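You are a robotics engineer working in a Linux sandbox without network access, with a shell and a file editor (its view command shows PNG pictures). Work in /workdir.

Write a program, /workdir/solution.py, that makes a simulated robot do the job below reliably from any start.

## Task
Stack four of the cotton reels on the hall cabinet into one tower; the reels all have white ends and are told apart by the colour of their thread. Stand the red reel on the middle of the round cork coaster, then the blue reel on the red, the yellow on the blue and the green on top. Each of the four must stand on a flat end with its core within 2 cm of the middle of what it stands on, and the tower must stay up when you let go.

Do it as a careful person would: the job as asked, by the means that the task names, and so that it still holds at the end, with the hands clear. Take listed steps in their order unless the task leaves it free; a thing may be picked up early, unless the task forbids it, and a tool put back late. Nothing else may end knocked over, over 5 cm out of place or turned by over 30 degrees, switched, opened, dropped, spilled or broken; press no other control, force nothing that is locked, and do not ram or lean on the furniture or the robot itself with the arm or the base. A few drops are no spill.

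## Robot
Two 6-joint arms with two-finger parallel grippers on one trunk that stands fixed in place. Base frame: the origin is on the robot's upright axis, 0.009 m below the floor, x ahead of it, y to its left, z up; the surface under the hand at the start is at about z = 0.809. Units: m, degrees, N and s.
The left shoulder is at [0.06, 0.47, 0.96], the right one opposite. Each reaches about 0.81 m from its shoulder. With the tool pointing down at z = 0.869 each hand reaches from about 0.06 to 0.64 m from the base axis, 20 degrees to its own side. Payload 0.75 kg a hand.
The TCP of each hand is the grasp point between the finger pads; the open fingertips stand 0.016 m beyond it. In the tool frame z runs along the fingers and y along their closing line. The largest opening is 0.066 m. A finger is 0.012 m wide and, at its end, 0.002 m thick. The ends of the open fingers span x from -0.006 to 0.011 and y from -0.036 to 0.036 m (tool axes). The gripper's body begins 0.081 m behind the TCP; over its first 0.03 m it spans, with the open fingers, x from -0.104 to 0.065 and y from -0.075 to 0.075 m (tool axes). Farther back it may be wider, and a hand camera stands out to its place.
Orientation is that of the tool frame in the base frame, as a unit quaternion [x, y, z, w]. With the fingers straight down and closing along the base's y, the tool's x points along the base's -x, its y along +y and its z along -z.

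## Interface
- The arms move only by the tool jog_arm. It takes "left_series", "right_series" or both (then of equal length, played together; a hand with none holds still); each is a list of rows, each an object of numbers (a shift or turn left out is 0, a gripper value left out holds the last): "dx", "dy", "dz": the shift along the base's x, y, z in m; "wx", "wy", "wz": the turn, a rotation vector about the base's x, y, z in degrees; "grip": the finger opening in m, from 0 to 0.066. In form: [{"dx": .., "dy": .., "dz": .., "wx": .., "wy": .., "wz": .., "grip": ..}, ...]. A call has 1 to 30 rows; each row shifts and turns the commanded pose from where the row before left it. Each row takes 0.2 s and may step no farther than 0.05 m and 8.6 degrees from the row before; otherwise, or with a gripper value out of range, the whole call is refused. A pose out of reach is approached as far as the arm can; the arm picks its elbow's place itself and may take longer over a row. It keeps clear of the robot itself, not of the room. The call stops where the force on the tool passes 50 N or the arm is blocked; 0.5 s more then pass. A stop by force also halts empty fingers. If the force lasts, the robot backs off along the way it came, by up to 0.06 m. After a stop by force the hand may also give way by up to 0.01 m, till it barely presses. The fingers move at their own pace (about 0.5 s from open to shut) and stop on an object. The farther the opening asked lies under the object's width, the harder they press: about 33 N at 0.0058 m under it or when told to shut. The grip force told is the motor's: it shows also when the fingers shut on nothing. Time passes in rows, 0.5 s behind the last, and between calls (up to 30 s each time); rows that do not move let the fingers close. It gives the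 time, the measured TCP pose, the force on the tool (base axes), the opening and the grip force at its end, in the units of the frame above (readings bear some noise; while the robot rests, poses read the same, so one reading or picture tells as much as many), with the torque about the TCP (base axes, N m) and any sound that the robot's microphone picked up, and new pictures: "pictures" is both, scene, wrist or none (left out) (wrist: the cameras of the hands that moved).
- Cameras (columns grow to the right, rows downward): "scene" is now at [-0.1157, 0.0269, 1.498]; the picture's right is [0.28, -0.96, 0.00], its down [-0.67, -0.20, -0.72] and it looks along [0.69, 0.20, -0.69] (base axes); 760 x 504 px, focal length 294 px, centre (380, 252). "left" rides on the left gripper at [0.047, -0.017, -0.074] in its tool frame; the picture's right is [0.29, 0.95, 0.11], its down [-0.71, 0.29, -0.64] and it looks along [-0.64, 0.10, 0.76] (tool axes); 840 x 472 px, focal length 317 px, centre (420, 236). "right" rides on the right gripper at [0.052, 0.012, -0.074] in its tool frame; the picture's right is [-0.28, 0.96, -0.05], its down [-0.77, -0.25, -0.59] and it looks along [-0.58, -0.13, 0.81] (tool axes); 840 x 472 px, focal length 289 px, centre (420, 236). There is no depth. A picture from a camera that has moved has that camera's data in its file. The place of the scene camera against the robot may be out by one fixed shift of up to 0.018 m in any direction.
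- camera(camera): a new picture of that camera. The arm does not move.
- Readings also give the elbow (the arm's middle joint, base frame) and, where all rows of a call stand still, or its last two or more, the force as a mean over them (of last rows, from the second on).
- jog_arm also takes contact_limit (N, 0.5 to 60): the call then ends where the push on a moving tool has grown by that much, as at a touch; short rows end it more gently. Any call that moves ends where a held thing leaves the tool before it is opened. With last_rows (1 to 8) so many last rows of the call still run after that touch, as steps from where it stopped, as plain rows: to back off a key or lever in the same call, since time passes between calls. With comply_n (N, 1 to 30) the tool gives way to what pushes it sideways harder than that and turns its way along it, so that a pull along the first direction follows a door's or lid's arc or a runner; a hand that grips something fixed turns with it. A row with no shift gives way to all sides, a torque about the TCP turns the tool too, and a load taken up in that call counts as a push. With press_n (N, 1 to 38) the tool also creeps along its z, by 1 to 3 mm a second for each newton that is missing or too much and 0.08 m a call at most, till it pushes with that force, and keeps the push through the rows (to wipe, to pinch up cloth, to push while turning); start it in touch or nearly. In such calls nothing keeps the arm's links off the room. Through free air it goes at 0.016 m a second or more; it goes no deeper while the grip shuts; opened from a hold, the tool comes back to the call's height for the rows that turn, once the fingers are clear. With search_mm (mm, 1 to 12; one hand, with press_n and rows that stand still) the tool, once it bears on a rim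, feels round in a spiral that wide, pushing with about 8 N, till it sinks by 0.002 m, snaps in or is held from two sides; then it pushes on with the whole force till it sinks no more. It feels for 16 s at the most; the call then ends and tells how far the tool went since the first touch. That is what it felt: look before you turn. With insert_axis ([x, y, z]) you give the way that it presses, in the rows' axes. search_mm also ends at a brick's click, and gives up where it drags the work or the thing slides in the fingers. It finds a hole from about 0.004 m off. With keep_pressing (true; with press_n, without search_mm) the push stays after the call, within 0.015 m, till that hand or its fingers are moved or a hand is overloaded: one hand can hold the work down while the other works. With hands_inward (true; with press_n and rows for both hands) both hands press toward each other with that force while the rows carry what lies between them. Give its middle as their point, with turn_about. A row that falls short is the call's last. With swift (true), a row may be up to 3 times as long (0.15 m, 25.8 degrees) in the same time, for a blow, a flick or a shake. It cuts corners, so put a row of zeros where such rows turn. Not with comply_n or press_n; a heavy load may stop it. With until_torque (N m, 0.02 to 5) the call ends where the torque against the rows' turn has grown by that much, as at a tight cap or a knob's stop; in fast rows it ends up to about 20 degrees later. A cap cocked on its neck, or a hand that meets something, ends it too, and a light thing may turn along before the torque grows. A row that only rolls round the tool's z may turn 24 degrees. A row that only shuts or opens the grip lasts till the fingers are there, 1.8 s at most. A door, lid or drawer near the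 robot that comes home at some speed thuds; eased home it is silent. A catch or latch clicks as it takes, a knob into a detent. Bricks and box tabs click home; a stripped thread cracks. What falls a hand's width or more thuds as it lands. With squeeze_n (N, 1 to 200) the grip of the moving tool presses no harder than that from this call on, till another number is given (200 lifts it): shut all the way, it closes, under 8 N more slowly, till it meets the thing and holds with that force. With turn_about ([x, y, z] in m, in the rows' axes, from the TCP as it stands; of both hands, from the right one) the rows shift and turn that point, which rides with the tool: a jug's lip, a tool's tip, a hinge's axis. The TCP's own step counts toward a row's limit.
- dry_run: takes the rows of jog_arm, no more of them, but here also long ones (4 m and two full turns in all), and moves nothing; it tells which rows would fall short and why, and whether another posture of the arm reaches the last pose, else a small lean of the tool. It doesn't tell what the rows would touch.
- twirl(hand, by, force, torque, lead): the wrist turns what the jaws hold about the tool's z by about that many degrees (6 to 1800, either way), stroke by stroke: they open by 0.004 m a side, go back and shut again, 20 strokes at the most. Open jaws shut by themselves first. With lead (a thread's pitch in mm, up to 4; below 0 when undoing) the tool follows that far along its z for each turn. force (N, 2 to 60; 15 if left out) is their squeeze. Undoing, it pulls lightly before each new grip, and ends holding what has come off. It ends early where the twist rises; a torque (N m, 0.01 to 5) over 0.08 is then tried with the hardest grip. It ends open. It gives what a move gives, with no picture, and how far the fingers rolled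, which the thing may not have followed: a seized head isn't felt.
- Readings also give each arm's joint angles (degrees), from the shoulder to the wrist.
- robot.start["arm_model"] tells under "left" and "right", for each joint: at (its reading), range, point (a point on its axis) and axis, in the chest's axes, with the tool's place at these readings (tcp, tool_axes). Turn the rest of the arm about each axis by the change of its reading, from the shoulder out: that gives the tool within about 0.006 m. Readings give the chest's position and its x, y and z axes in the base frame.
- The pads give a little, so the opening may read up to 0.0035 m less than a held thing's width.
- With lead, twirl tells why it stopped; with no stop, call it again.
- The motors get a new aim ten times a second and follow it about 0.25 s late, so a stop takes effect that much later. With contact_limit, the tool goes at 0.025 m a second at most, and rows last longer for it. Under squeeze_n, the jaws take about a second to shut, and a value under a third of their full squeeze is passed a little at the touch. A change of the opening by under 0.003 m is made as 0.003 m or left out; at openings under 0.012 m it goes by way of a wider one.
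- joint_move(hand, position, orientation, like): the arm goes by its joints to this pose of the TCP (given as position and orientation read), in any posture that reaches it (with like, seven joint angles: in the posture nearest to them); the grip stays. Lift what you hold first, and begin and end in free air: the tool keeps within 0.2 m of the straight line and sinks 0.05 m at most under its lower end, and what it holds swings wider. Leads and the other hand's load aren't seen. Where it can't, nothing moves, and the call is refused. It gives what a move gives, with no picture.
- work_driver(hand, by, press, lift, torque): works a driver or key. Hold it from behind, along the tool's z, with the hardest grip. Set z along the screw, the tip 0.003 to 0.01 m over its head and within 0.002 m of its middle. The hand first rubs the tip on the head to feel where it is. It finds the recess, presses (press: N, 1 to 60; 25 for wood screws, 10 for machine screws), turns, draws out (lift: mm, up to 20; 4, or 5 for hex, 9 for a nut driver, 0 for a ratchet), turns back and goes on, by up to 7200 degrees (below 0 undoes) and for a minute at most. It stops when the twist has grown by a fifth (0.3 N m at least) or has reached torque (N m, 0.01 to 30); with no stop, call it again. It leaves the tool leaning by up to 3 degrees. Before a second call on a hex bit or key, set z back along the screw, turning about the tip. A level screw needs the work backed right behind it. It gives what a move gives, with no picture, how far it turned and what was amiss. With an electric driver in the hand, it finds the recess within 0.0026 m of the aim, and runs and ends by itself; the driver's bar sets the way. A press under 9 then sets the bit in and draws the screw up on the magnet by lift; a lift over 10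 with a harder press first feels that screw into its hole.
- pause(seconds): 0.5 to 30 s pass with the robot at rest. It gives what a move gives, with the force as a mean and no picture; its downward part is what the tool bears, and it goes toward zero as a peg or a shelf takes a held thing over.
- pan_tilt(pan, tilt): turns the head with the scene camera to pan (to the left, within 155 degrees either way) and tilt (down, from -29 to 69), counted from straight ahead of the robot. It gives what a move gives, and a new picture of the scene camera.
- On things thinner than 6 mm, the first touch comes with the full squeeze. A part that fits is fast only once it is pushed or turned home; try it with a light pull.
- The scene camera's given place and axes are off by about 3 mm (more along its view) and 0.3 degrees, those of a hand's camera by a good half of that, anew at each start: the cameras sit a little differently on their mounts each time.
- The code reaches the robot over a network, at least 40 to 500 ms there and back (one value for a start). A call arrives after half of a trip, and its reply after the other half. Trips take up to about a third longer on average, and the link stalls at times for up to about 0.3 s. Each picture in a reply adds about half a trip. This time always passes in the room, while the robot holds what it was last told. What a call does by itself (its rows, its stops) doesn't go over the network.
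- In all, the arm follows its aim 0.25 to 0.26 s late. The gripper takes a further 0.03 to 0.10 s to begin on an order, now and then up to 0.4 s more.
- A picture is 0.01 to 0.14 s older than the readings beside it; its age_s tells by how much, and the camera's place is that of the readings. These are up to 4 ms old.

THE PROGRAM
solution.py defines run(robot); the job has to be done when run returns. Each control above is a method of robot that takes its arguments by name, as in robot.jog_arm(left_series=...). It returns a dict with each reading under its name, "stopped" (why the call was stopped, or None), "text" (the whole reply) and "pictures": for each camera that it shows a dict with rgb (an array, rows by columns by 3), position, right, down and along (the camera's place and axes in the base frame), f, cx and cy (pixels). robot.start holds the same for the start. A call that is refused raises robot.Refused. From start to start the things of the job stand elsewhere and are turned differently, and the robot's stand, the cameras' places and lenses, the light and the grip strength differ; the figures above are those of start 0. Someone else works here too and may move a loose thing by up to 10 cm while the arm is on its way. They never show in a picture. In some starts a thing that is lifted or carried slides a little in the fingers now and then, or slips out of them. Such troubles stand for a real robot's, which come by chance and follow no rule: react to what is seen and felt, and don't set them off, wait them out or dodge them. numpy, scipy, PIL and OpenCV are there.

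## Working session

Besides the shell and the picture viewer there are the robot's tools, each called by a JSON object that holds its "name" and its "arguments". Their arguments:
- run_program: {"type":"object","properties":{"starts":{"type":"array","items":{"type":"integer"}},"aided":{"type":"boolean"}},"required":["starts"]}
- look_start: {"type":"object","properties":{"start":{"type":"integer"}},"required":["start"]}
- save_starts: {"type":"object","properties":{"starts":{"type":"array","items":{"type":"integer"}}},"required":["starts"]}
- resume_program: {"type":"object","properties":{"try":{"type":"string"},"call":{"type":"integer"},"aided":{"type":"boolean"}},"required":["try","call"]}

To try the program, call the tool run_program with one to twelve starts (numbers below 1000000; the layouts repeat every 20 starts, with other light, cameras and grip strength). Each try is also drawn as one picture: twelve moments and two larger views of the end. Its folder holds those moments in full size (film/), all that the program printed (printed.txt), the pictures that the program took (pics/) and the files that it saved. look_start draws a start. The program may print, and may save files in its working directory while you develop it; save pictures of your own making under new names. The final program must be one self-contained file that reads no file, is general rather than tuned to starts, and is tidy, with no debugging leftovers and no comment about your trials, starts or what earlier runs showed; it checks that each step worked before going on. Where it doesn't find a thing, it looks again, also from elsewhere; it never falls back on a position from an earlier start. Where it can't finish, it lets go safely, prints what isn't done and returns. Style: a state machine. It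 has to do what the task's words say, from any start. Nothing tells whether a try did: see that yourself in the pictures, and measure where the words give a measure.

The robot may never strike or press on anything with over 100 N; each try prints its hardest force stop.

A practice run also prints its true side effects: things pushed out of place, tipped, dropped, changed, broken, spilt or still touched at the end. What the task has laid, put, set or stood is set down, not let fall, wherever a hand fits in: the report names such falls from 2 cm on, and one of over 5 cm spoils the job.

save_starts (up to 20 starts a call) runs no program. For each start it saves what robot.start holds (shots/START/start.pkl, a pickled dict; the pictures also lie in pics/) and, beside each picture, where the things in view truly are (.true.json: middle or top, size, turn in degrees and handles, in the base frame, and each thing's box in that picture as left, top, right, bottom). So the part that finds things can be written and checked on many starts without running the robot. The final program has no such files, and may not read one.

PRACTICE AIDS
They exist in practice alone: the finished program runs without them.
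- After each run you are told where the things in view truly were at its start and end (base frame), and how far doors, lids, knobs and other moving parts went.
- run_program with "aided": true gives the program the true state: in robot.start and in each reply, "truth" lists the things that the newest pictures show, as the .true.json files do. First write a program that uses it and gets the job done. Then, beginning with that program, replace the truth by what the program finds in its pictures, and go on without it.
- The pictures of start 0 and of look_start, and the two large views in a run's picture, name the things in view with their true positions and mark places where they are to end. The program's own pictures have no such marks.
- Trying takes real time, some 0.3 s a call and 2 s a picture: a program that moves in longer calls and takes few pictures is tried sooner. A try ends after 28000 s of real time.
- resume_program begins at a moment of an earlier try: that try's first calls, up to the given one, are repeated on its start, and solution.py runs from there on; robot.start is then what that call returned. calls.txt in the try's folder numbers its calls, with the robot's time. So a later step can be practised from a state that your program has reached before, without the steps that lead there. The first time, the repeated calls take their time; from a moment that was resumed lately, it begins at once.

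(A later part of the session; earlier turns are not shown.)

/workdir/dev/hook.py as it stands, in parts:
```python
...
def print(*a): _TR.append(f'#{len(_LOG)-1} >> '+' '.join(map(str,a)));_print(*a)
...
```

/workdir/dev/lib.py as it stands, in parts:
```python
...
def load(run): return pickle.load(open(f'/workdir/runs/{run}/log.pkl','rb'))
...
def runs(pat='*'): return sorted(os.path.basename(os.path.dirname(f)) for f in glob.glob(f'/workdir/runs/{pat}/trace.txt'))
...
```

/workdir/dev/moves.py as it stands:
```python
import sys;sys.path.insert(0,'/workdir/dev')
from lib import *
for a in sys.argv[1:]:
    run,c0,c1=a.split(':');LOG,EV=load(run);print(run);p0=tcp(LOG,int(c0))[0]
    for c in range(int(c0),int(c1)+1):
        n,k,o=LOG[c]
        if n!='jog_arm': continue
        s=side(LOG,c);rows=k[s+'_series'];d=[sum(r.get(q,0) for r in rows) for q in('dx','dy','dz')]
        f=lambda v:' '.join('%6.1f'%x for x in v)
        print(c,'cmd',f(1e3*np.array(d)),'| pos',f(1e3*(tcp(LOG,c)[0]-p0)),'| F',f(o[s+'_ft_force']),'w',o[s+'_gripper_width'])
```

```bash
cd /workdir && python dev/moves.py 015_start326:44:58; python - <<'E'
import sys;sys.path.insert(0,'/workdir/dev')
from lib import *
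LOG,EV=load('015_start326')
for c in range(44,59): print(c,LOG[c][2]['right_joint angles'],LOG[c][2]['stopped'],[k for k in LOG[c][2] if k not in LOG[0][2]])
E
sed -n 48,58p runs/015_start326/calls.txt | cut -c1-250; ls runs/015_start326
```

```text
015_start326
44 cmd    0.9    1.7   -6.9 | pos    0.0    0.0    0.0 | F   -9.4   -9.3    4.6 w 0.0655
45 cmd    0.0    0.0    0.0 | pos    1.3    1.5    0.5 | F   -5.6   -6.4    3.2 w 0.0255
46 cmd    4.1    3.8   67.0 | pos    2.9    2.6   45.1 | F    0.2    0.7  -10.8 w 0.0255
47 cmd   -2.3   -2.1  -41.0 | pos    3.5    2.8   24.0 | F  -20.4  -24.7    0.8 w 0.0255
48 cmd    0.0    0.0    0.0 | pos    3.5    3.0   24.4 | F  -19.4  -23.2    0.5 w 0.0395
49 cmd    0.0    0.0    0.0 | pos    3.6    3.7   24.6 | F   -0.8   -1.7    3.1 w 0.0
50 cmd    0.0    0.0    0.0 | pos    3.6    3.7   24.6 | F   -1.7   -2.0    3.2 w 0.0
51 cmd    0.0    0.0   35.0 | pos    4.0    4.5   58.0 | F  -12.7  -16.8   -0.6 w 0.0
52 cmd    1.9    1.8  131.3 | pos    4.7    5.7  101.8 | F   -4.6   -6.4    3.1 w 0.0
53 cmd -139.8 -229.9   98.9 | pos -134.3 -221.4  200.9 | F   12.2    7.7    4.5 w 0.0
55 cmd    0.0    0.0    0.0 | pos -134.4 -221.6  201.4 | F   10.9    3.2    3.0 w 0.0658
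56 cmd  148.6  209.4 -109.4 | pos   11.5  -17.2   93.7 | F  -12.1   -9.0    1.1 w 0.0658
57 cmd   -5.5    0.1  -12.0 | pos    7.2  -16.7   82.3 | F  -15.3   -9.8   -1.0 w 0.0658
58 cmd   -3.9   -0.0  -60.1 | pos    5.0  -16.0   25.0 | F    2.6   -0.1    6.0 w 0.0658
44 [39.1, 28.8, 0.0, 99.6, 21.6, 29.2, -35.6] None ['left_mean force', 'right_mean force', "right joints allow a turn about the tool's z of"]
45 [39.1, 28.9, 0.0, 99.3, 21.9, 29.0, -35.8] None ['left_mean force', 'right_mean force', "right joints allow a turn about the tool's z of"]
46 [39.1, 24.4, 0.0, 96.8, 18.1, 35.5, -31.3] None ['left_mean force', 'right_mean force', "right joints allow a turn about the tool's z of"]
47 [49.2, 60.9, 0.0, 33.7, -16.9, 107.5, -42.1] None ["right joints allow a turn about the tool's z of"]
48 [49.2, 61.0, 0.0, 33.4, -16.9, 107.8, -42.1] None ['left_mean force', 'right_mean force', "right joints allow a turn about the tool's z of"]
49 [49.2, 61.5, 0.0, 32.5, -16.9, 108.4, -42.3] None ['left_mean force', 'right_mean force', "right joints allow a turn about the tool's z of"]
50 [49.2, 61.5, 0.0, 32.5, -16.9, 108.4, -42.3] None ['left_mean force', 'right_mean force', "right joints allow a turn about the tool's z of"]
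51 [49.3, 61.9, 0.0, 25.2, -17.9, 115.0, -44.4] None ["right joints allow a turn about the tool's z of"]
52 [49.4, 63.2, 0.0, 13.6, -19.3, 122.6, -47.3] None ['right hand out of reach, approached as far as the arm can', "right joints allow a turn about the tool's z of"]
53 [27.6, -16.5, 0.0, 113.2, 1.0, 82.3, -1.4] None ["right joints allow a turn about the tool's z of"]
54 [27.6, -16.5, 0.0, 113.2, 1.0, 82.3, -1.4] None []
55 [27.6, -16.6, 0.0, 113.2, 0.9, 82.3, -1.3] None ['left_mean force', 'right_mean force', "right joints allow a turn about the tool's z of"]
56 [32.9, 23.2, 0.0, 88.4, 25.8, 54.3, 111.2] None ["right joints allow a turn about the tool's z of"]
57 [33.3, 27.0, 0.0, 83.3, 23.4, 61.8, 114.4] None ['left_mean force', 'right_mean force', "right joints allow a turn about the tool's z of"]
58 [33.8, 30.7, 0.0, 89.1, 25.6, 51.6, 114.4] None ['left_mean force', 'right_mean force', "right joints allow a turn about the tool's z of"]
48 126.8 s jog_arm
49 129.5 s jog_arm
50 130.6 s jog_arm
51 132.4 s jog_arm
52 133.9 s jog_arm
53 137.8 s jog_arm
54 139.2 s pan_tilt
55 142.6 s jog_arm
56 148.9 s jog_arm
57 151.0 s jog_arm
58 154.1 s jog_arm
calls.txt
film
film.png
log.pkl
pics
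printed.txt
solution.py
trace.txt
```

```bash
cd /workdir && python - <<'E'
import sys;sys.path.insert(0,'/workdir/dev')
from lib import *
from collections import Counter
K=Counter();D=[]
for run in runs('0*'):
    LOG,EV=load(run)
    for c,(n,k,o) in enumerate(LOG):
        for key in o:
            if key not in LOG[0][2] and 'mean force' not in key and 'joints allow' not in key: print(run,c,key,':',o[key])
        if o.get('stopped'): print(run,c,'STOP',o['stopped'][:120])
print(LOG[0][2]['arm_model']['right']['range'])
E
```

```text
004_start1 95 the left upper arm leant on something, up to 44 N : 
004_start1 95 hardest press of base, trunk or arm so far : 43 N
004_start1 95 stops so far : 1
004_start1 95 stopped in row 4 (left hand) : the arm was blocked (upper arm on something outside); the commanded pose is now the measured one
004_start1 95 STOP stopped in row 4 (left hand): the arm was blocked (upper arm on something outside); the commanded pose is now the measur
004_start1 96 the left upper arm leant on something, up to 11 N : 
004_start1 96 hardest press of base, trunk or arm so far : 43 N
004_start1 96 stops so far : 1
004_start1 97 the left upper arm leant on something, up to 12 N : 
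004_start1 97 hardest press of base, trunk or arm so far : 43 N
004_start1 97 stops so far : 1
004_start1 98 the left upper arm leant on something, up to 13 N : 
004_start1 98 hardest press of base, trunk or arm so far : 43 N
004_start1 98 stops so far : 1
004_start1 99 hardest press of base, trunk or arm so far : 43 N
004_start1 99 stops so far : 1
004_start1 100 hardest press of base, trunk or arm so far : 43 N
004_start1 100 stops so far : 1
004_start1 101 the left upper arm leant on something, up to 42 N : 
004_start1 101 hardest press of base, trunk or arm so far : 43 N
004_start1 101 stops so far : 2
004_start1 101 stopped in row 5 (left hand) : the arm was blocked (upper arm on something outside); the commanded pose is now the measured one
004_start1 101 STOP stopped in row 5 (left hand): the arm was blocked (upper arm on something outside); the commanded pose is now the measur
004_start1 102 the left upper arm leant on something, up to 13 N : 
004_start1 102 hardest press of base, trunk or arm so far : 43 N
004_start1 102 stops so far : 2
004_start1 103 the left upper arm leant on something, up to 14 N : 
004_start1 103 hardest press of base, trunk or arm so far : 43 N
004_start1 103 stops so far : 2
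004_start1 104 the left upper arm leant on something, up to 14 N : 
004_start1 104 hardest press of base, trunk or arm so far : 43 N
004_start1 104 stops so far : 2
004_start1 105 hardest press of base, trunk or arm so far : 43 N
004_start1 105 stops so far : 2
004_start1 106 hardest press of base, trunk or arm so far : 43 N
004_start1 106 stops so far : 2
004_start1 107 the left upper arm leant on something, up to 41 N : 
004_start1 107 hardest press of base, trunk or arm so far : 43 N
004_start1 107 stops so far : 3
004_start1 107 stopped in row 4 (left hand) : the arm was blocked (upper arm on something outside); the commanded pose is now the measured one
004_start1 107 STOP stopped in row 4 (left hand): the arm was blocked (upper arm on something outside); the commanded pose is now the measur
004_start1 108 the left upper arm leant on something, up to 5 N : 
004_start1 108 hardest press of base, trunk or arm so far : 43 N
004_start1 108 stops so far : 3
004_start1 109 the left upper arm leant on something, up to 4 N : 
004_start1 109 hardest press of base, trunk or arm so far : 43 N
004_start1 109 stops so far : 3
004_start1 110 the left upper arm leant on something, up to 6 N : 
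004_start1 110 hardest press of base, trunk or arm so far : 43 N
004_start1 110 stops so far : 3
004_start1 111 hardest press of base, trunk or arm so far : 43 N
004_start1 111 stops so far : 3
004_start1 112 hardest press of base, trunk or arm so far : 43 N
004_start1 112 stops so far : 3
004_start1 113 the left upper arm leant on something, up to 39 N : 
004_start1 113 hardest press of base, trunk or arm so far : 43 N
004_start1 113 stops so far : 4
004_start1 113 stopped in row 5 (left hand) : the arm was blocked (upper arm on something outside); the commanded pose is now the measured one
004_start1 113 STOP stopped in row 5 (left hand): the arm was blocked (upper arm on something outside); the commanded pose is now the measur
004_start1 114 the left upper arm leant on something, up to 13 N : 
004_start1 114 hardest press of base, trunk or arm so far : 43 N
004_start1 114 stops so far : 4
004_start1 115 the left upper arm leant on something, up to 14 N : 
004_start1 115 hardest press of base, trunk or arm so far : 43 N
004_start1 115 stops so far : 4
004_start1 116 the left upper arm leant on something, up to 14 N : 
004_start1 116 hardest press of base, trunk or arm so far : 43 N
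004_start1 116 stops so far : 4
004_start1 117 hardest press of base, trunk or arm so far : 43 N
004_start1 117 stops so far : 4
004_start1 118 hardest press of base, trunk or arm so far : 43 N
004_start1 118 stops so far : 4
004_start1 119 the left upper arm leant on something, up to 43 N : 
004_start1 119 hardest press of base, trunk or arm so far : 43 N
004_start1 119 stops so far : 5
004_start1 119 stopped in row 4 (left hand) : the arm was blocked (upper arm on something outside); the commanded pose is now the measured one
004_start1 119 STOP stopped in row 4 (left hand): the arm was blocked (upper arm on something outside); the commanded pose is now the measur
004_start1 120 the left upper arm leant on something, up to 11 N : 
004_start1 120 hardest press of base, trunk or arm so far : 43 N
004_start1 120 stops so far : 5
004_start1 121 the left upper arm leant on something, up to 11 N : 
004_start1 121 hardest press of base, trunk or arm so far : 43 N
004_start1 121 stops so far : 5
004_start1 122 the left upper arm leant on something, up to 13 N : 
004_start1 122 hardest press of base, trunk or arm so far : 43 N
004_start1 122 stops so far : 5
004_start1 123 hardest press of base, trunk or arm so far : 43 N
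004_start1 123 stops so far : 5
004_start1 124 hardest press of base, trunk or arm so far : 43 N
004_start1 124 stops so far : 5
004_start1 125 the left upper arm leant on something, up to 43 N : 
004_start1 125 hardest press of base, trunk or arm so far : 43 N
004_start1 125 stops so far : 6
004_start1 125 stopped in row 4 (left hand) : the arm was blocked (upper arm on something outside); the commanded pose is now the measured one
004_start1 125 STOP stopped in row 4 (left hand): the arm was blocked (upper arm on something outside); the commanded pose is now the measur
004_start1 126 the left upper arm leant on something, up to 12 N : 
004_start1 126 hardest press of base, trunk or arm so far : 43 N
004_start1 126 stops so far : 6
004_start1 127 the left upper arm leant on something, up to 13 N : 
004_start1 127 hardest press of base, trunk or arm so far : 43 N
004_start1 127 stops so far : 6
004_start1 128 the left upper arm leant on something, up to 14 N : 
004_start1 128 hardest press of base, trunk or arm so far : 43 N
004_start1 128 stops so far : 6
004_start1 129 hardest press of base, trunk or arm so far : 43 N
004_start1 129 stops so far : 6
004_start1 130 hardest press of base, trunk or arm so far : 43 N
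004_start1 130 stops so far : 6
004_start1 131 the left upper arm leant on something, up to 40 N : 
004_start1 131 hardest press of base, trunk or arm so far : 43 N
004_start1 131 stops so far : 7
004_start1 131 stopped in row 5 (left hand) : the arm was blocked (upper arm on something outside); the commanded pose is now the measured one
004_start1 131 STOP stopped in row 5 (left hand): the arm was blocked (upper arm on something outside); the commanded pose is now the measur
004_start1 132 the left upper arm leant on something, up to 13 N : 
004_start1 132 hardest press of base, trunk or arm so far : 43 N
004_start1 132 stops so far : 7
004_start1 133 the left upper arm leant on something, up to 12 N : 
004_start1 133 hardest press of base, trunk or arm so far : 43 N
004_start1 133 stops so far : 7
004_start1 134 the left upper arm leant on something, up to 14 N : 
004_start1 134 hardest press of base, trunk or arm so far : 43 N
004_start1 134 stops so far : 7
004_start1 135 hardest press of base, trunk or arm so far : 43 N
004_start1 135 stops so far : 7
004_start1 136 hardest press of base, trunk or arm so far : 43 N
004_start1 136 stops so far : 7
004_start1 137 the left upper arm leant on something, up to 46 N : 
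004_start1 137 hardest press of base, trunk or arm so far : 45 N
004_start1 137 stops so far : 8
004_start1 137 stopped in row 5 (left hand) : the arm was blocked (upper arm on something outside); the commanded pose is now the measured one
004_start1 137 STOP stopped in row 5 (left hand): the arm was blocked (upper arm on something outside); the commanded pose is now the measur
004_start1 138 the left upper arm leant on something, up to 12 N : 
004_start1 138 hardest press of base, trunk or arm so far : 45 N
004_start1 138 stops so far : 8
004_start1 139 the left upper arm leant on something, up to 13 N : 
004_start1 139 hardest press of base, trunk or arm so far : 45 N
004_start1 139 stops so far : 8
004_start1 140 the left upper arm leant on something, up to 16 N : 
004_start1 140 hardest press of base, trunk or arm so far : 45 N
004_start1 140 stops so far : 8
004_start1 141 hardest press of base, trunk or arm so far : 45 N
004_start1 141 stops so far : 8
004_start1 142 hardest press of base, trunk or arm so far : 45 N
004_start1 142 stops so far : 8
004_start1 143 the left upper arm leant on something, up to 50 N : 
004_start1 143 hardest press of base, trunk or arm so far : 49 N
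004_start1 143 stops so far : 9
004_start1 143 stopped in row 5 (left hand) : the arm was blocked (upper arm on something outside); the commanded pose is now the measured one
004_start1 143 STOP stopped in row 5 (left hand): the arm was blocked (upper arm on something outside); the commanded pose is now the measur
004_start1 144 the left upper arm leant on something, up to 13 N : 
004_start1 144 hardest press of base, trunk or arm so far : 49 N
004_start1 144 stops so far : 9
004_start1 145 the left upper arm leant on something, up to 14 N : 
004_start1 145 hardest press of base, trunk or arm so far : 49 N
004_start1 145 stops so far : 9
004_start1 146 the left upper arm leant on something, up to 17 N : 
004_start1 146 hardest press of base, trunk or arm so far : 49 N
004_start1 146 stops so far : 9
004_start1 147 the left upper arm leant on something, up to 10 N : 
004_start1 147 hardest press of base, trunk or arm so far : 49 N
004_start1 147 stops so far : 9
004_start1 148 hardest press of base, trunk or arm so far : 49 N
004_start1 148 stops so far : 9
004_start1 149 the left upper arm leant on something, up to 42 N : 
004_start1 149 hardest press of base, trunk or arm so far : 49 N
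004_start1 149 stops so far : 10
004_start1 149 stopped in row 4 (left hand) : the arm was blocked (upper arm on something outside); the commanded pose is now the measured one
004_start1 149 STOP stopped in row 4 (left hand): the arm was blocked (upper arm on something outside); the commanded pose is now the measur
004_start1 150 the left upper arm leant on something, up to 13 N : 
004_start1 150 hardest press of base, trunk or arm so far : 49 N
004_start1 150 stops so far : 10
004_start1 151 the left upper arm leant on something, up to 11 N : 
004_start1 151 hardest press of base, trunk or arm so far : 49 N
004_start1 151 stops so far : 10
004_start1 152 the left upper arm leant on something, up to 17 N : 
004_start1 152 hardest press of base, trunk or arm so far : 49 N
004_start1 152 stops so far : 10
004_start1 153 hardest press of base, trunk or arm so far : 49 N
004_start1 153 stops so far : 10
004_start1 154 hardest press of base, trunk or arm so far : 49 N
004_start1 154 stops so far : 10
004_start1 155 the left upper arm leant on something, up to 50 N : 
004_start1 155 hardest press of base, trunk or arm so far : 49 N
004_start1 155 stops so far : 11
004_start1 155 stopped in row 5 (left hand) : the arm was blocked (upper arm on something outside); the commanded pose is now the measured one
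004_start1 155 STOP stopped in row 5 (left hand): the arm was blocked (upper arm on something outside); the commanded pose is now the measur
004_start1 156 the left upper arm leant on something, up to 13 N : 
004_start1 156 hardest press of base, trunk or arm so far : 49 N
004_start1 156 stops so far : 11
004_start1 157 the left upper arm leant on something, up to 11 N : 
004_start1 157 hardest press of base, trunk or arm so far : 49 N
004_start1 157 stops so far : 11
004_start1 158 the left upper arm leant on something, up to 14 N : 
004_start1 158 hardest press of base, trunk or arm so far : 49 N
004_start1 158 stops so far : 11
004_start1 159 the left upper arm leant on something, up to 6 N : 
004_start1 159 hardest press of base, trunk or arm so far : 49 N
004_start1 159 stops so far : 11
004_start1 160 hardest press of base, trunk or arm so far : 49 N
004_start1 160 stops so far : 11
004_start1 161 the left upper arm leant on something, up to 46 N : 
004_start1 161 hardest press of base, trunk or arm so far : 49 N
004_start1 161 stops so far : 12
004_start1 161 stopped in row 5 (left hand) : the arm was blocked (upper arm on something outside); the commanded pose is now the measured one
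004_start1 161 STOP stopped in row 5 (left hand): the arm was blocked (upper arm on something outside); the commanded pose is now the measur
004_start1 162 the left upper arm leant on something, up to 8 N : 
004_start1 162 hardest press of base, trunk or arm so far : 49 N
004_start1 162 stops so far : 12
004_start1 163 the left upper arm leant on something, up to 7 N : 
004_start1 163 hardest press of base, trunk or arm so far : 49 N
004_start1 163 stops so far : 12
004_start1 164 the left upper arm leant on something, up to 10 N : 
004_start1 164 hardest press of base, trunk or arm so far : 49 N
004_start1 164 stops so far : 12
004_start1 165 hardest press of base, trunk or arm so far : 49 N
004_start1 165 stops so far : 12
004_start1 166 hardest press of base, trunk or arm so far : 49 N
004_start1 166 stops so far : 12
004_start1 167 the left upper arm leant on something, up to 42 N : 
004_start1 167 hardest press of base, trunk or arm so far : 49 N
004_start1 167 stops so far : 13
004_start1 167 stopped in row 4 (left hand) : the arm was blocked (upper arm on something outside); the commanded pose is now the measured one
004_start1 167 STOP stopped in row 4 (left hand): the arm was blocked (upper arm on something outside); the commanded pose is now the measur
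004_start1 168 the left upper arm leant on something, up to 11 N : 
004_start1 168 hardest press of base, trunk or arm so far : 49 N
004_start1 168 stops so far : 13
004_start1 169 the left upper arm leant on something, up to 12 N : 
004_start1 169 hardest press of base, trunk or arm so far : 49 N
004_start1 169 stops so far : 13
004_start1 170 the left upper arm leant on something, up to 15 N : 
004_start1 170 hardest press of base, trunk or arm so far : 49 N
004_start1 170 stops so far : 13
004_start1 171 hardest press of base, trunk or arm so far : 49 N
004_start1 171 stops so far : 13
004_start1 172 hardest press of base, trunk or arm so far : 49 N
004_start1 172 stops so far : 13
004_start1 173 the left upper arm leant on something, up to 39 N : 
004_start1 173 hardest press of base, trunk or arm so far : 49 N
< truncated lines 239-374 >
...1, the hardest at 50 N
015_start326 85 stops so far : 1, the hardest at 50 N
015_start326 86 stops so far : 1, the hardest at 50 N
015_start326 87 stops so far : 1, the hardest at 50 N
015_start326 88 stops so far : 1, the hardest at 50 N
015_start326 89 stops so far : 1, the hardest at 50 N
015_start326 90 stops so far : 1, the hardest at 50 N
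015_start326 91 stops so far : 1, the hardest at 50 N
015_start326 92 stops so far : 1, the hardest at 50 N
015_start326 93 stops so far : 1, the hardest at 50 N
015_start326 94 stops so far : 1, the hardest at 50 N
015_start326 95 stops so far : 1, the hardest at 50 N
015_start326 96 stops so far : 1, the hardest at 50 N
015_start326 97 stops so far : 1, the hardest at 50 N
015_start326 98 stops so far : 1, the hardest at 50 N
015_start326 99 stops so far : 1, the hardest at 50 N
015_start326 100 stops so far : 1, the hardest at 50 N
015_start326 101 stops so far : 1, the hardest at 50 N
015_start326 102 stops so far : 1, the hardest at 50 N
015_start326 103 stops so far : 1, the hardest at 50 N
015_start326 104 stops so far : 1, the hardest at 50 N
015_start326 105 stops so far : 1, the hardest at 50 N
015_start326 106 stops so far : 1, the hardest at 50 N
015_start326 107 stops so far : 1, the hardest at 50 N
015_start326 108 stops so far : 1, the hardest at 50 N
015_start326 109 stops so far : 1, the hardest at 50 N
015_start326 110 stops so far : 1, the hardest at 50 N
015_start326 111 stops so far : 1, the hardest at 50 N
015_start326 112 stops so far : 1, the hardest at 50 N
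015_start326 113 stops so far : 1, the hardest at 50 N
015_start326 114 stops so far : 1, the hardest at 50 N
015_start326 115 stops so far : 1, the hardest at 50 N
015_start326 116 stops so far : 1, the hardest at 50 N
015_start326 117 stops so far : 1, the hardest at 50 N
015_start326 118 stops so far : 1, the hardest at 50 N
015_start326 119 stops so far : 1, the hardest at 50 N
015_start326 120 stops so far : 1, the hardest at 50 N
015_start326 121 stops so far : 1, the hardest at 50 N
015_start326 122 stops so far : 1, the hardest at 50 N
015_start326 123 stops so far : 1, the hardest at 50 N
015_start326 124 stops so far : 1, the hardest at 50 N
015_start326 125 stops so far : 1, the hardest at 50 N
015_start326 126 stops so far : 1, the hardest at 50 N
015_start326 127 stops so far : 1, the hardest at 50 N
015_start326 128 stops so far : 1, the hardest at 50 N
015_start326 129 stops so far : 1, the hardest at 50 N
015_start326 130 stops so far : 1, the hardest at 50 N
015_start326 131 stops so far : 1, the hardest at 50 N
015_start326 132 stops so far : 1, the hardest at 50 N
015_start326 133 stops so far : 1, the hardest at 50 N
015_start326 134 stops so far : 1, the hardest at 50 N
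015_start326 135 stops so far : 1, the hardest at 50 N
015_start326 136 stops so far : 1, the hardest at 50 N
015_start326 137 stops so far : 1, the hardest at 50 N
015_start326 138 stops so far : 1, the hardest at 50 N
015_start326 139 stops so far : 1, the hardest at 50 N
015_start326 140 stops so far : 1, the hardest at 50 N
015_start326 141 stops so far : 1, the hardest at 50 N
015_start326 142 stops so far : 1, the hardest at 50 N
015_start326 143 stops so far : 1, the hardest at 50 N
015_start326 144 stops so far : 1, the hardest at 50 N
015_start326 145 stops so far : 1, the hardest at 50 N
015_start326 146 stops so far : 1, the hardest at 50 N
015_start326 147 stops so far : 1, the hardest at 50 N
015_start326 148 stops so far : 1, the hardest at 50 N
015_start326 149 stops so far : 1, the hardest at 50 N
015_start326 150 stops so far : 1, the hardest at 50 N
015_start326 151 stops so far : 1, the hardest at 50 N
015_start326 152 stops so far : 1, the hardest at 50 N
015_start326 153 stops so far : 1, the hardest at 50 N
015_start326 154 stops so far : 1, the hardest at 50 N
015_start326 155 stops so far : 1, the hardest at 50 N
015_start326 156 stops so far : 1, the hardest at 50 N
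015_start326 157 stops so far : 1, the hardest at 50 N
015_start326 158 stops so far : 1, the hardest at 50 N
015_start326 159 stops so far : 1, the hardest at 50 N
015_start326 160 stops so far : 1, the hardest at 50 N
015_start326 161 stops so far : 1, the hardest at 50 N
015_start326 162 stops so far : 1, the hardest at 50 N
015_start326 163 stops so far : 1, the hardest at 50 N
015_start326 164 stops so far : 1, the hardest at 50 N
015_start326 165 stops so far : 1, the hardest at 50 N
015_start326 166 stops so far : 1, the hardest at 50 N
015_start326 167 stops so far : 1, the hardest at 50 N
015_start326 168 stops so far : 1, the hardest at 50 N
015_start326 169 stops so far : 1, the hardest at 50 N
015_start326 170 stops so far : 1, the hardest at 50 N
015_start326 171 stops so far : 1, the hardest at 50 N
015_start326 172 stops so far : 1, the hardest at 50 N
015_start326 173 stops so far : 1, the hardest at 50 N
015_start326 174 stops so far : 1, the hardest at 50 N
015_start326 175 stops so far : 1, the hardest at 50 N
015_start326 176 stops so far : 1, the hardest at 50 N
015_start326 177 stops so far : 1, the hardest at 50 N
015_start326 178 stops so far : 1, the hardest at 50 N
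015_start326 179 stops so far : 1, the hardest at 50 N
015_start326 180 stops so far : 1, the hardest at 50 N
015_start326 181 stops so far : 1, the hardest at 50 N
015_start326 182 stops so far : 1, the hardest at 50 N
015_start326 183 stops so far : 1, the hardest at 50 N
015_start326 184 stops so far : 1, the hardest at 50 N
015_start326 185 stops so far : 1, the hardest at 50 N
015_start326 186 stops so far : 1, the hardest at 50 N
015_start326 187 stops so far : 1, the hardest at 50 N
015_start326 188 stops so far : 1, the hardest at 50 N
015_start326 189 stops so far : 1, the hardest at 50 N
015_start326 190 stops so far : 1, the hardest at 50 N
015_start326 191 stops so far : 1, the hardest at 50 N
015_start326 192 stops so far : 1, the hardest at 50 N
015_start326 193 stops so far : 1, the hardest at 50 N
015_start326 194 stops so far : 1, the hardest at 50 N
015_start326 195 stops so far : 1, the hardest at 50 N
015_start326 196 stops so far : 1, the hardest at 50 N
015_start326 197 stops so far : 1, the hardest at 50 N
015_start326 198 stops so far : 1, the hardest at 50 N
015_start326 199 stops so far : 1, the hardest at 50 N
015_start326 200 stops so far : 1, the hardest at 50 N
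015_start326 201 stops so far : 1, the hardest at 50 N
015_start326 202 stops so far : 1, the hardest at 50 N
015_start326 203 stops so far : 1, the hardest at 50 N
015_start326 204 stops so far : 1, the hardest at 50 N
015_start326 205 stops so far : 1, the hardest at 50 N
015_start326 206 stops so far : 1, the hardest at 50 N
015_start326 207 stops so far : 1, the hardest at 50 N
015_start326 208 stops so far : 1, the hardest at 50 N
015_start326 209 stops so far : 1, the hardest at 50 N
015_start326 210 stops so far : 1, the hardest at 50 N
015_start326 211 stops so far : 1, the hardest at 50 N
015_start326 212 stops so far : 1, the hardest at 50 N
015_start326 213 stops so far : 1, the hardest at 50 N
015_start326 214 stops so far : 1, the hardest at 50 N
015_start326 215 stops so far : 1, the hardest at 50 N
015_start326 216 stops so far : 1, the hardest at 50 N
015_start326 217 stops so far : 1, the hardest at 50 N
015_start326 218 stops so far : 1, the hardest at 50 N
015_start326 219 stops so far : 1, the hardest at 50 N
015_start326 220 stops so far : 1, the hardest at 50 N
015_start326 221 stops so far : 1, the hardest at 50 N
015_start326 222 stops so far : 1, the hardest at 50 N
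015_start326 223 stops so far : 1, the hardest at 50 N
015_start326 224 stops so far : 1, the hardest at 50 N
015_start326 225 stops so far : 1, the hardest at 50 N
015_start326 226 stops so far : 1, the hardest at 50 N
015_start326 227 stops so far : 1, the hardest at 50 N
015_start326 228 stops so far : 1, the hardest at 50 N
015_start326 229 stops so far : 1, the hardest at 50 N
015_start326 230 stops so far : 1, the hardest at 50 N
015_start326 231 stops so far : 1, the hardest at 50 N
015_start326 232 stops so far : 1, the hardest at 50 N
015_start326 233 stops so far : 1, the hardest at 50 N
015_start326 234 stops so far : 1, the hardest at 50 N
015_start326 235 stops so far : 1, the hardest at 50 N
015_start326 236 stops so far : 1, the hardest at 50 N
015_start326 237 stops so far : 1, the hardest at 50 N
015_start326 238 stops so far : 1, the hardest at 50 N
015_start326 239 stops so far : 1, the hardest at 50 N
015_start326 240 stops so far : 1, the hardest at 50 N
015_start326 241 stops so far : 1, the hardest at 50 N
015_start326 242 stops so far : 1, the hardest at 50 N
015_start326 243 stops so far : 1, the hardest at 50 N
015_start326 244 stops so far : 1, the hardest at 50 N
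015_start326 245 stops so far : 1, the hardest at 50 N
015_start326 246 stops so far : 1, the hardest at 50 N
015_start326 247 stops so far : 1, the hardest at 50 N
015_start326 248 stops so far : 1, the hardest at 50 N
015_start326 249 stops so far : 1, the hardest at 50 N
015_start326 250 stops so far : 1, the hardest at 50 N
015_start326 251 stops so far : 1, the hardest at 50 N
015_start326 252 stops so far : 1, the hardest at 50 N
015_start326 253 stops so far : 1, the hardest at 50 N
015_start326 254 stops so far : 1, the hardest at 50 N
015_start326 255 stops so far : 1, the hardest at 50 N
015_start326 256 stops so far : 1, the hardest at 50 N
015_start326 257 stops so far : 1, the hardest at 50 N
015_start326 258 stops so far : 1, the hardest at 50 N
015_start326 259 stops so far : 1, the hardest at 50 N
015_start326 260 stops so far : 1, the hardest at 50 N
015_start326 261 stops so far : 1, the hardest at 50 N
015_start326 262 stops so far : 1, the hardest at 50 N
015_start326 263 stops so far : 1, the hardest at 50 N
015_start326 264 stops so far : 1, the hardest at 50 N
015_start326 265 stops so far : 1, the hardest at 50 N
015_start326 266 stops so far : 1, the hardest at 50 N
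015_start326 267 stops so far : 1, the hardest at 50 N
015_start326 268 stops so far : 1, the hardest at 50 N
015_start326 269 stops so far : 1, the hardest at 50 N
015_start326 270 stops so far : 1, the hardest at 50 N
015_start326 271 stops so far : 1, the hardest at 50 N
015_start326 272 stops so far : 1, the hardest at 50 N
015_start326 273 stops so far : 1, the hardest at 50 N
015_start326 274 stops so far : 1, the hardest at 50 N
015_start326 275 stops so far : 1, the hardest at 50 N
015_start326 276 stops so far : 1, the hardest at 50 N
015_start326 277 stops so far : 1, the hardest at 50 N
015_start326 278 stops so far : 1, the hardest at 50 N
015_start326 279 stops so far : 1, the hardest at 50 N
015_start326 280 stops so far : 1, the hardest at 50 N
015_start326 281 stops so far : 1, the hardest at 50 N
015_start326 282 stops so far : 1, the hardest at 50 N
015_start326 283 stops so far : 1, the hardest at 50 N
015_start326 284 stops so far : 1, the hardest at 50 N
015_start326 285 stops so far : 1, the hardest at 50 N
015_start326 286 stops so far : 1, the hardest at 50 N
015_start326 287 stops so far : 1, the hardest at 50 N
015_start326 288 stops so far : 1, the hardest at 50 N
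015_start326 289 stops so far : 1, the hardest at 50 N
015_start326 290 stops so far : 1, the hardest at 50 N
015_start326 291 stops so far : 1, the hardest at 50 N
015_start326 292 stops so far : 1, the hardest at 50 N
015_start326 293 stops so far : 1, the hardest at 50 N
015_start326 294 stops so far : 1, the hardest at 50 N
015_start326 295 stops so far : 1, the hardest at 50 N
015_start326 296 stops so far : 1, the hardest at 50 N
015_start326 297 stops so far : 1, the hardest at 50 N
015_start326 298 stops so far : 1, the hardest at 50 N
015_start326 299 stops so far : 1, the hardest at 50 N
015_start326 300 stops so far : 1, the hardest at 50 N
015_start326 301 stops so far : 1, the hardest at 50 N
015_start326 302 stops so far : 1, the hardest at 50 N
015_start326 303 stops so far : 1, the hardest at 50 N
015_start326 304 stops so far : 1, the hardest at 50 N
015_start326 305 stops so far : 1, the hardest at 50 N
015_start326 306 stops so far : 1, the hardest at 50 N
015_start326 307 stops so far : 1, the hardest at 50 N
015_start326 308 stops so far : 1, the hardest at 50 N
015_start326 309 stops so far : 1, the hardest at 50 N
015_start326 310 stops so far : 1, the hardest at 50 N
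015_start326 311 stops so far : 1, the hardest at 50 N
015_start326 312 stops so far : 1, the hardest at 50 N
015_start326 313 stops so far : 1, the hardest at 50 N
015_start326 314 stops so far : 1, the hardest at 50 N
015_start326 315 stops so far : 1, the hardest at 50 N
015_start326 316 stops so far : 1, the hardest at 50 N
015_start326 317 stops so far : 1, the hardest at 50 N
015_start326 318 stops so far : 1, the hardest at 50 N
015_start326 319 stops so far : 1, the hardest at 50 N
015_start326 320 stops so far : 1, the hardest at 50 N
015_start326 321 stops so far : 1, the hardest at 50 N
015_start326 322 stops so far : 1, the hardest at 50 N
015_start326 323 stops so far : 1, the hardest at 50 N
015_start326 324 stops so far : 1, the hardest at 50 N
015_start326 325 stops so far : 1, the hardest at 50 N
015_start326 326 stops so far : 1, the hardest at 50 N
015_start326 327 stops so far : 1, the hardest at 50 N
015_start326 328 stops so far : 1, the hardest at 50 N
015_start326 329 stops so far : 1, the hardest at 50 N
015_start326 330 stops so far : 1, the hardest at 50 N
015_start326 331 stops so far : 1, the hardest at 50 N
015_start326 332 stops so far : 1, the hardest at 50 N
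015_start326 333 stops so far : 1, the hardest at 50 N
015_start326 334 stops so far : 1, the hardest at 50 N
015_start326 335 stops so far : 1, the hardest at 50 N
015_start326 336 stops so far : 1, the hardest at 50 N
015_start326 337 stops so far : 1, the hardest at 50 N
015_start326 338 stops so far : 1, the hardest at 50 N
015_start326 339 stops so far : 1, the hardest at 50 N
015_start326 340 stops so far : 1, the hardest at 50 N
015_start326 341 stops so far : 1, the hardest at 50 N
015_start326 342 stops so far : 1, the hardest at 50 N
015_start326 343 stops so far : 1, the hardest at 50 N
015_start326 344 stops so far : 1, the hardest at 50 N
015_start326 345 stops so far : 1, the hardest at 50 N
015_start334 50 right hand out of reach, approached as far as the arm can : row 12 (row 12: joint 2 at its end (1 is at the shoulder); short by 0.002 m and 5.0 degrees)
015_start334 54 right hand out of reach, approached as far as the arm can : row 2 (row 2: the arm is stretched; short by 0.019 m and 0.0 degrees)
015_start334 55 right hand out of reach, approached as far as the arm can : row 1 (row 1: the arm is stretched; short by 0.009 m and 0.0 degrees)
[[-175.0, 175.0], [-104.0, 70.0], [0.0, 0.0], [2.0, 178.0], [-175.0, 175.0], [-105.0, 126.0], [-175.0, 175.0]]
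```

```bash
cd /workdir && wc -l dev/*.py && cat dev/build.sh && cat dev/p0_head.py
```

```text
  1314 dev/_all.py
    37 dev/col.py
     6 dev/e.py
    54 dev/exp1.py
    54 dev/hook.py
    18 dev/joints.py
    51 dev/lib.py
    38 dev/mkset.py
    10 dev/moves.py
   118 dev/p0_head.py
   412 dev/p1_vision.py
   330 dev/p2_arm.py
   454 dev/p3_job.py
    34 dev/play.py
    11 dev/slides.py
    27 dev/t_co.py
    25 dev/t_false.py
    35 dev/t_fit.py
    27 dev/t_h.py
    18 dev/t_held.py
    26 dev/t_hue.py
    34 dev/t_lying.py
    15 dev/t_map.py
    27 dev/t_map2.py
    21 dev/t_ov.py
    21 dev/t_plan.py
    16 dev/t_scores.py
    15 dev/t_sup.py
    27 dev/t_tower.py
    47 dev/trouble.py
  3322 total
#!/bin/bash
# build.sh [dev ["staged mishaps"]]  -> solution.py from the parts; "dev" appends the recorder
cd /workdir; cat dev/p0_head.py dev/p1_vision.py dev/p2_arm.py dev/p3_job.py > solution.py
[ "$1" = dev ] && cat dev/hook.py >> solution.py
[ -n "$2" ] && { echo "STAGED='$2'.split(',')" >> solution.py; cat dev/trouble.py >> solution.py; }
python -c "import solution"
"""Stack the red, blue, yellow and green cotton reels on the cork coaster.

The scene camera maps the cabinet top. A planner chooses the hand and a slanted
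grasp that is in reach and clear of everything else. At that slant the hand
camera sees both the held reel and what it is to stand on, so grasping and
setting down are steered by sight. The class Job at the end is the state machine.
"""
from dataclasses import dataclass, replace
from enum import Enum, auto
from itertools import product

import cv2
import numpy as np
from scipy import ndimage
from scipy.spatial import cKDTree
from scipy.spatial.transform import Rotation

ORDER = ("red", "blue", "yellow", "green")
HANDS = ("left", "right")
UP = np.array([0.0, 0.0, 1.0])
RING = np.array([[np.cos(a), np.sin(a), 0] for a in np.radians(range(0, 360, 5))])

# Sizes of the things, m.
REEL_HEIGHT = 0.030
HALF = REEL_HEIGHT / 2
END_RADIUS = 0.0147
END_THICKNESS = 0.003
THREAD_RADIUS = 0.0135
COASTER_RADIUS = 0.05
COASTER_THICKNESS = 0.006
ROUGH_HEIGHT = 0.80     # plane of the scene camera's map; the hand cameras measure the real one

# Colours are log ratios (red against cyan, green against blue), balanced on the wood.
WOOD = np.array([0.30, 0.24])
WOOD_HUE = 38
# Thread: hue and its tolerance in degrees; the saturation where it begins to count, and in full.
THREADS = {"red": (-3, 25, 0.25, 0.9), "blue": (219, 27, 0.2, 0.75),
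           "yellow": (56, 12, 0.5, 0.9), "green": (140, 38, 0.2, 0.75)}
# Least scores of a reel's outline in the scene camera: on the tower, and anywhere else.
TOWER_FIT, FAR_FIT = 0.19, 0.3
# The same in a hand camera: fair, and beyond doubt.
FAIR_FIT, GOOD_FIT = 0.33, 0.55

# Grasping: openings (m), squeeze (N), height of the TCP over a reel's centre (m).
WIDE, NARROW, SQUEEZE, GRASP_RISE = 0.066, 0.046, 20, 0.0115
PITCH_RANGE = (-30, 50)             # slants at which the gripper's body stays off the top
SWIVELS = np.arange(-105, 106, 15)  # turns away from the line from the shoulder
SAFE_LEAN = 27                      # a reel let go at this lean settles on its end
WALL_GAP = 0.01                     # between the cabinet and the wall

# Least forward lean of each upper arm, degrees: a boiler hangs just behind the left shoulder.
ARM_LEAN = {"left": 9, "right": -20}

RANDOM = np.random.default_rng(0)


# ---------------------------------------------------------------- geometry

def norm(v):
    return np.linalg.norm(v, axis=-1)


def unit(v):
    return v / (norm(v)[..., None] + 1e-12)


def flat(v):
    """The horizontal part of a vector."""
    return v * np.array([1.0, 1.0, 0.0])


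def angle(a, b):
    return np.degrees(np.arccos(np.clip(unit(a) @ unit(b), -1, 1)))


def corner(a, b, opposite):
    """The angle between two sides of a triangle."""
    return np.degrees(np.arccos(np.clip((a * a + b * b - opposite ** 2) / (2 * a * b), -1, 1)))


def turn(rotation_vector):
    return Rotation.from_rotvec(rotation_vector, degrees=True).as_matrix()


def turn_between(a, b):
    """The least rotation that takes direction a to direction b."""
    return turn(unit(np.cross(a, b)) * angle(a, b))


def frame_around(direction):
    """Three orthonormal rows, the last of which is the direction."""
    last = unit(direction)
    first = unit(np.cross(last, np.eye(3)[np.argmin(abs(last))]))
    return np.array([first, np.cross(last, first), last])


def level_grid(within, step):
    """Horizontal offsets that fill a square."""
    line = step * np.arange(-round(within / step), round(within / step) + 1)
    return np.stack(np.meshgrid(line, line, [0.0]), -1).reshape(-1, 3)


def ramp(x, zero, one):
    return np.clip((x - zero) / (one - zero), 0, 1)


def maximise(score, start, spread, rounds=12, count=200):
    """Cross-entropy search; score rates a batch of parameter rows."""
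    mean, cover = np.array(start, float), np.diag(np.square(spread) + 1e-14)
    for _ in range(rounds):
        steps = RANDOM.standard_normal((count, len(mean))) @ np.linalg.cholesky(cover).T
        steps[0] = 0
        best = steps[np.argsort(-score(mean + steps))[:count // 8]]
        mean = mean + best.mean(0)
        cover = 0.15 * cover + 0.4 * best.T @ best / len(best) + 0.45 * np.cov(best.T)
    return mean
```

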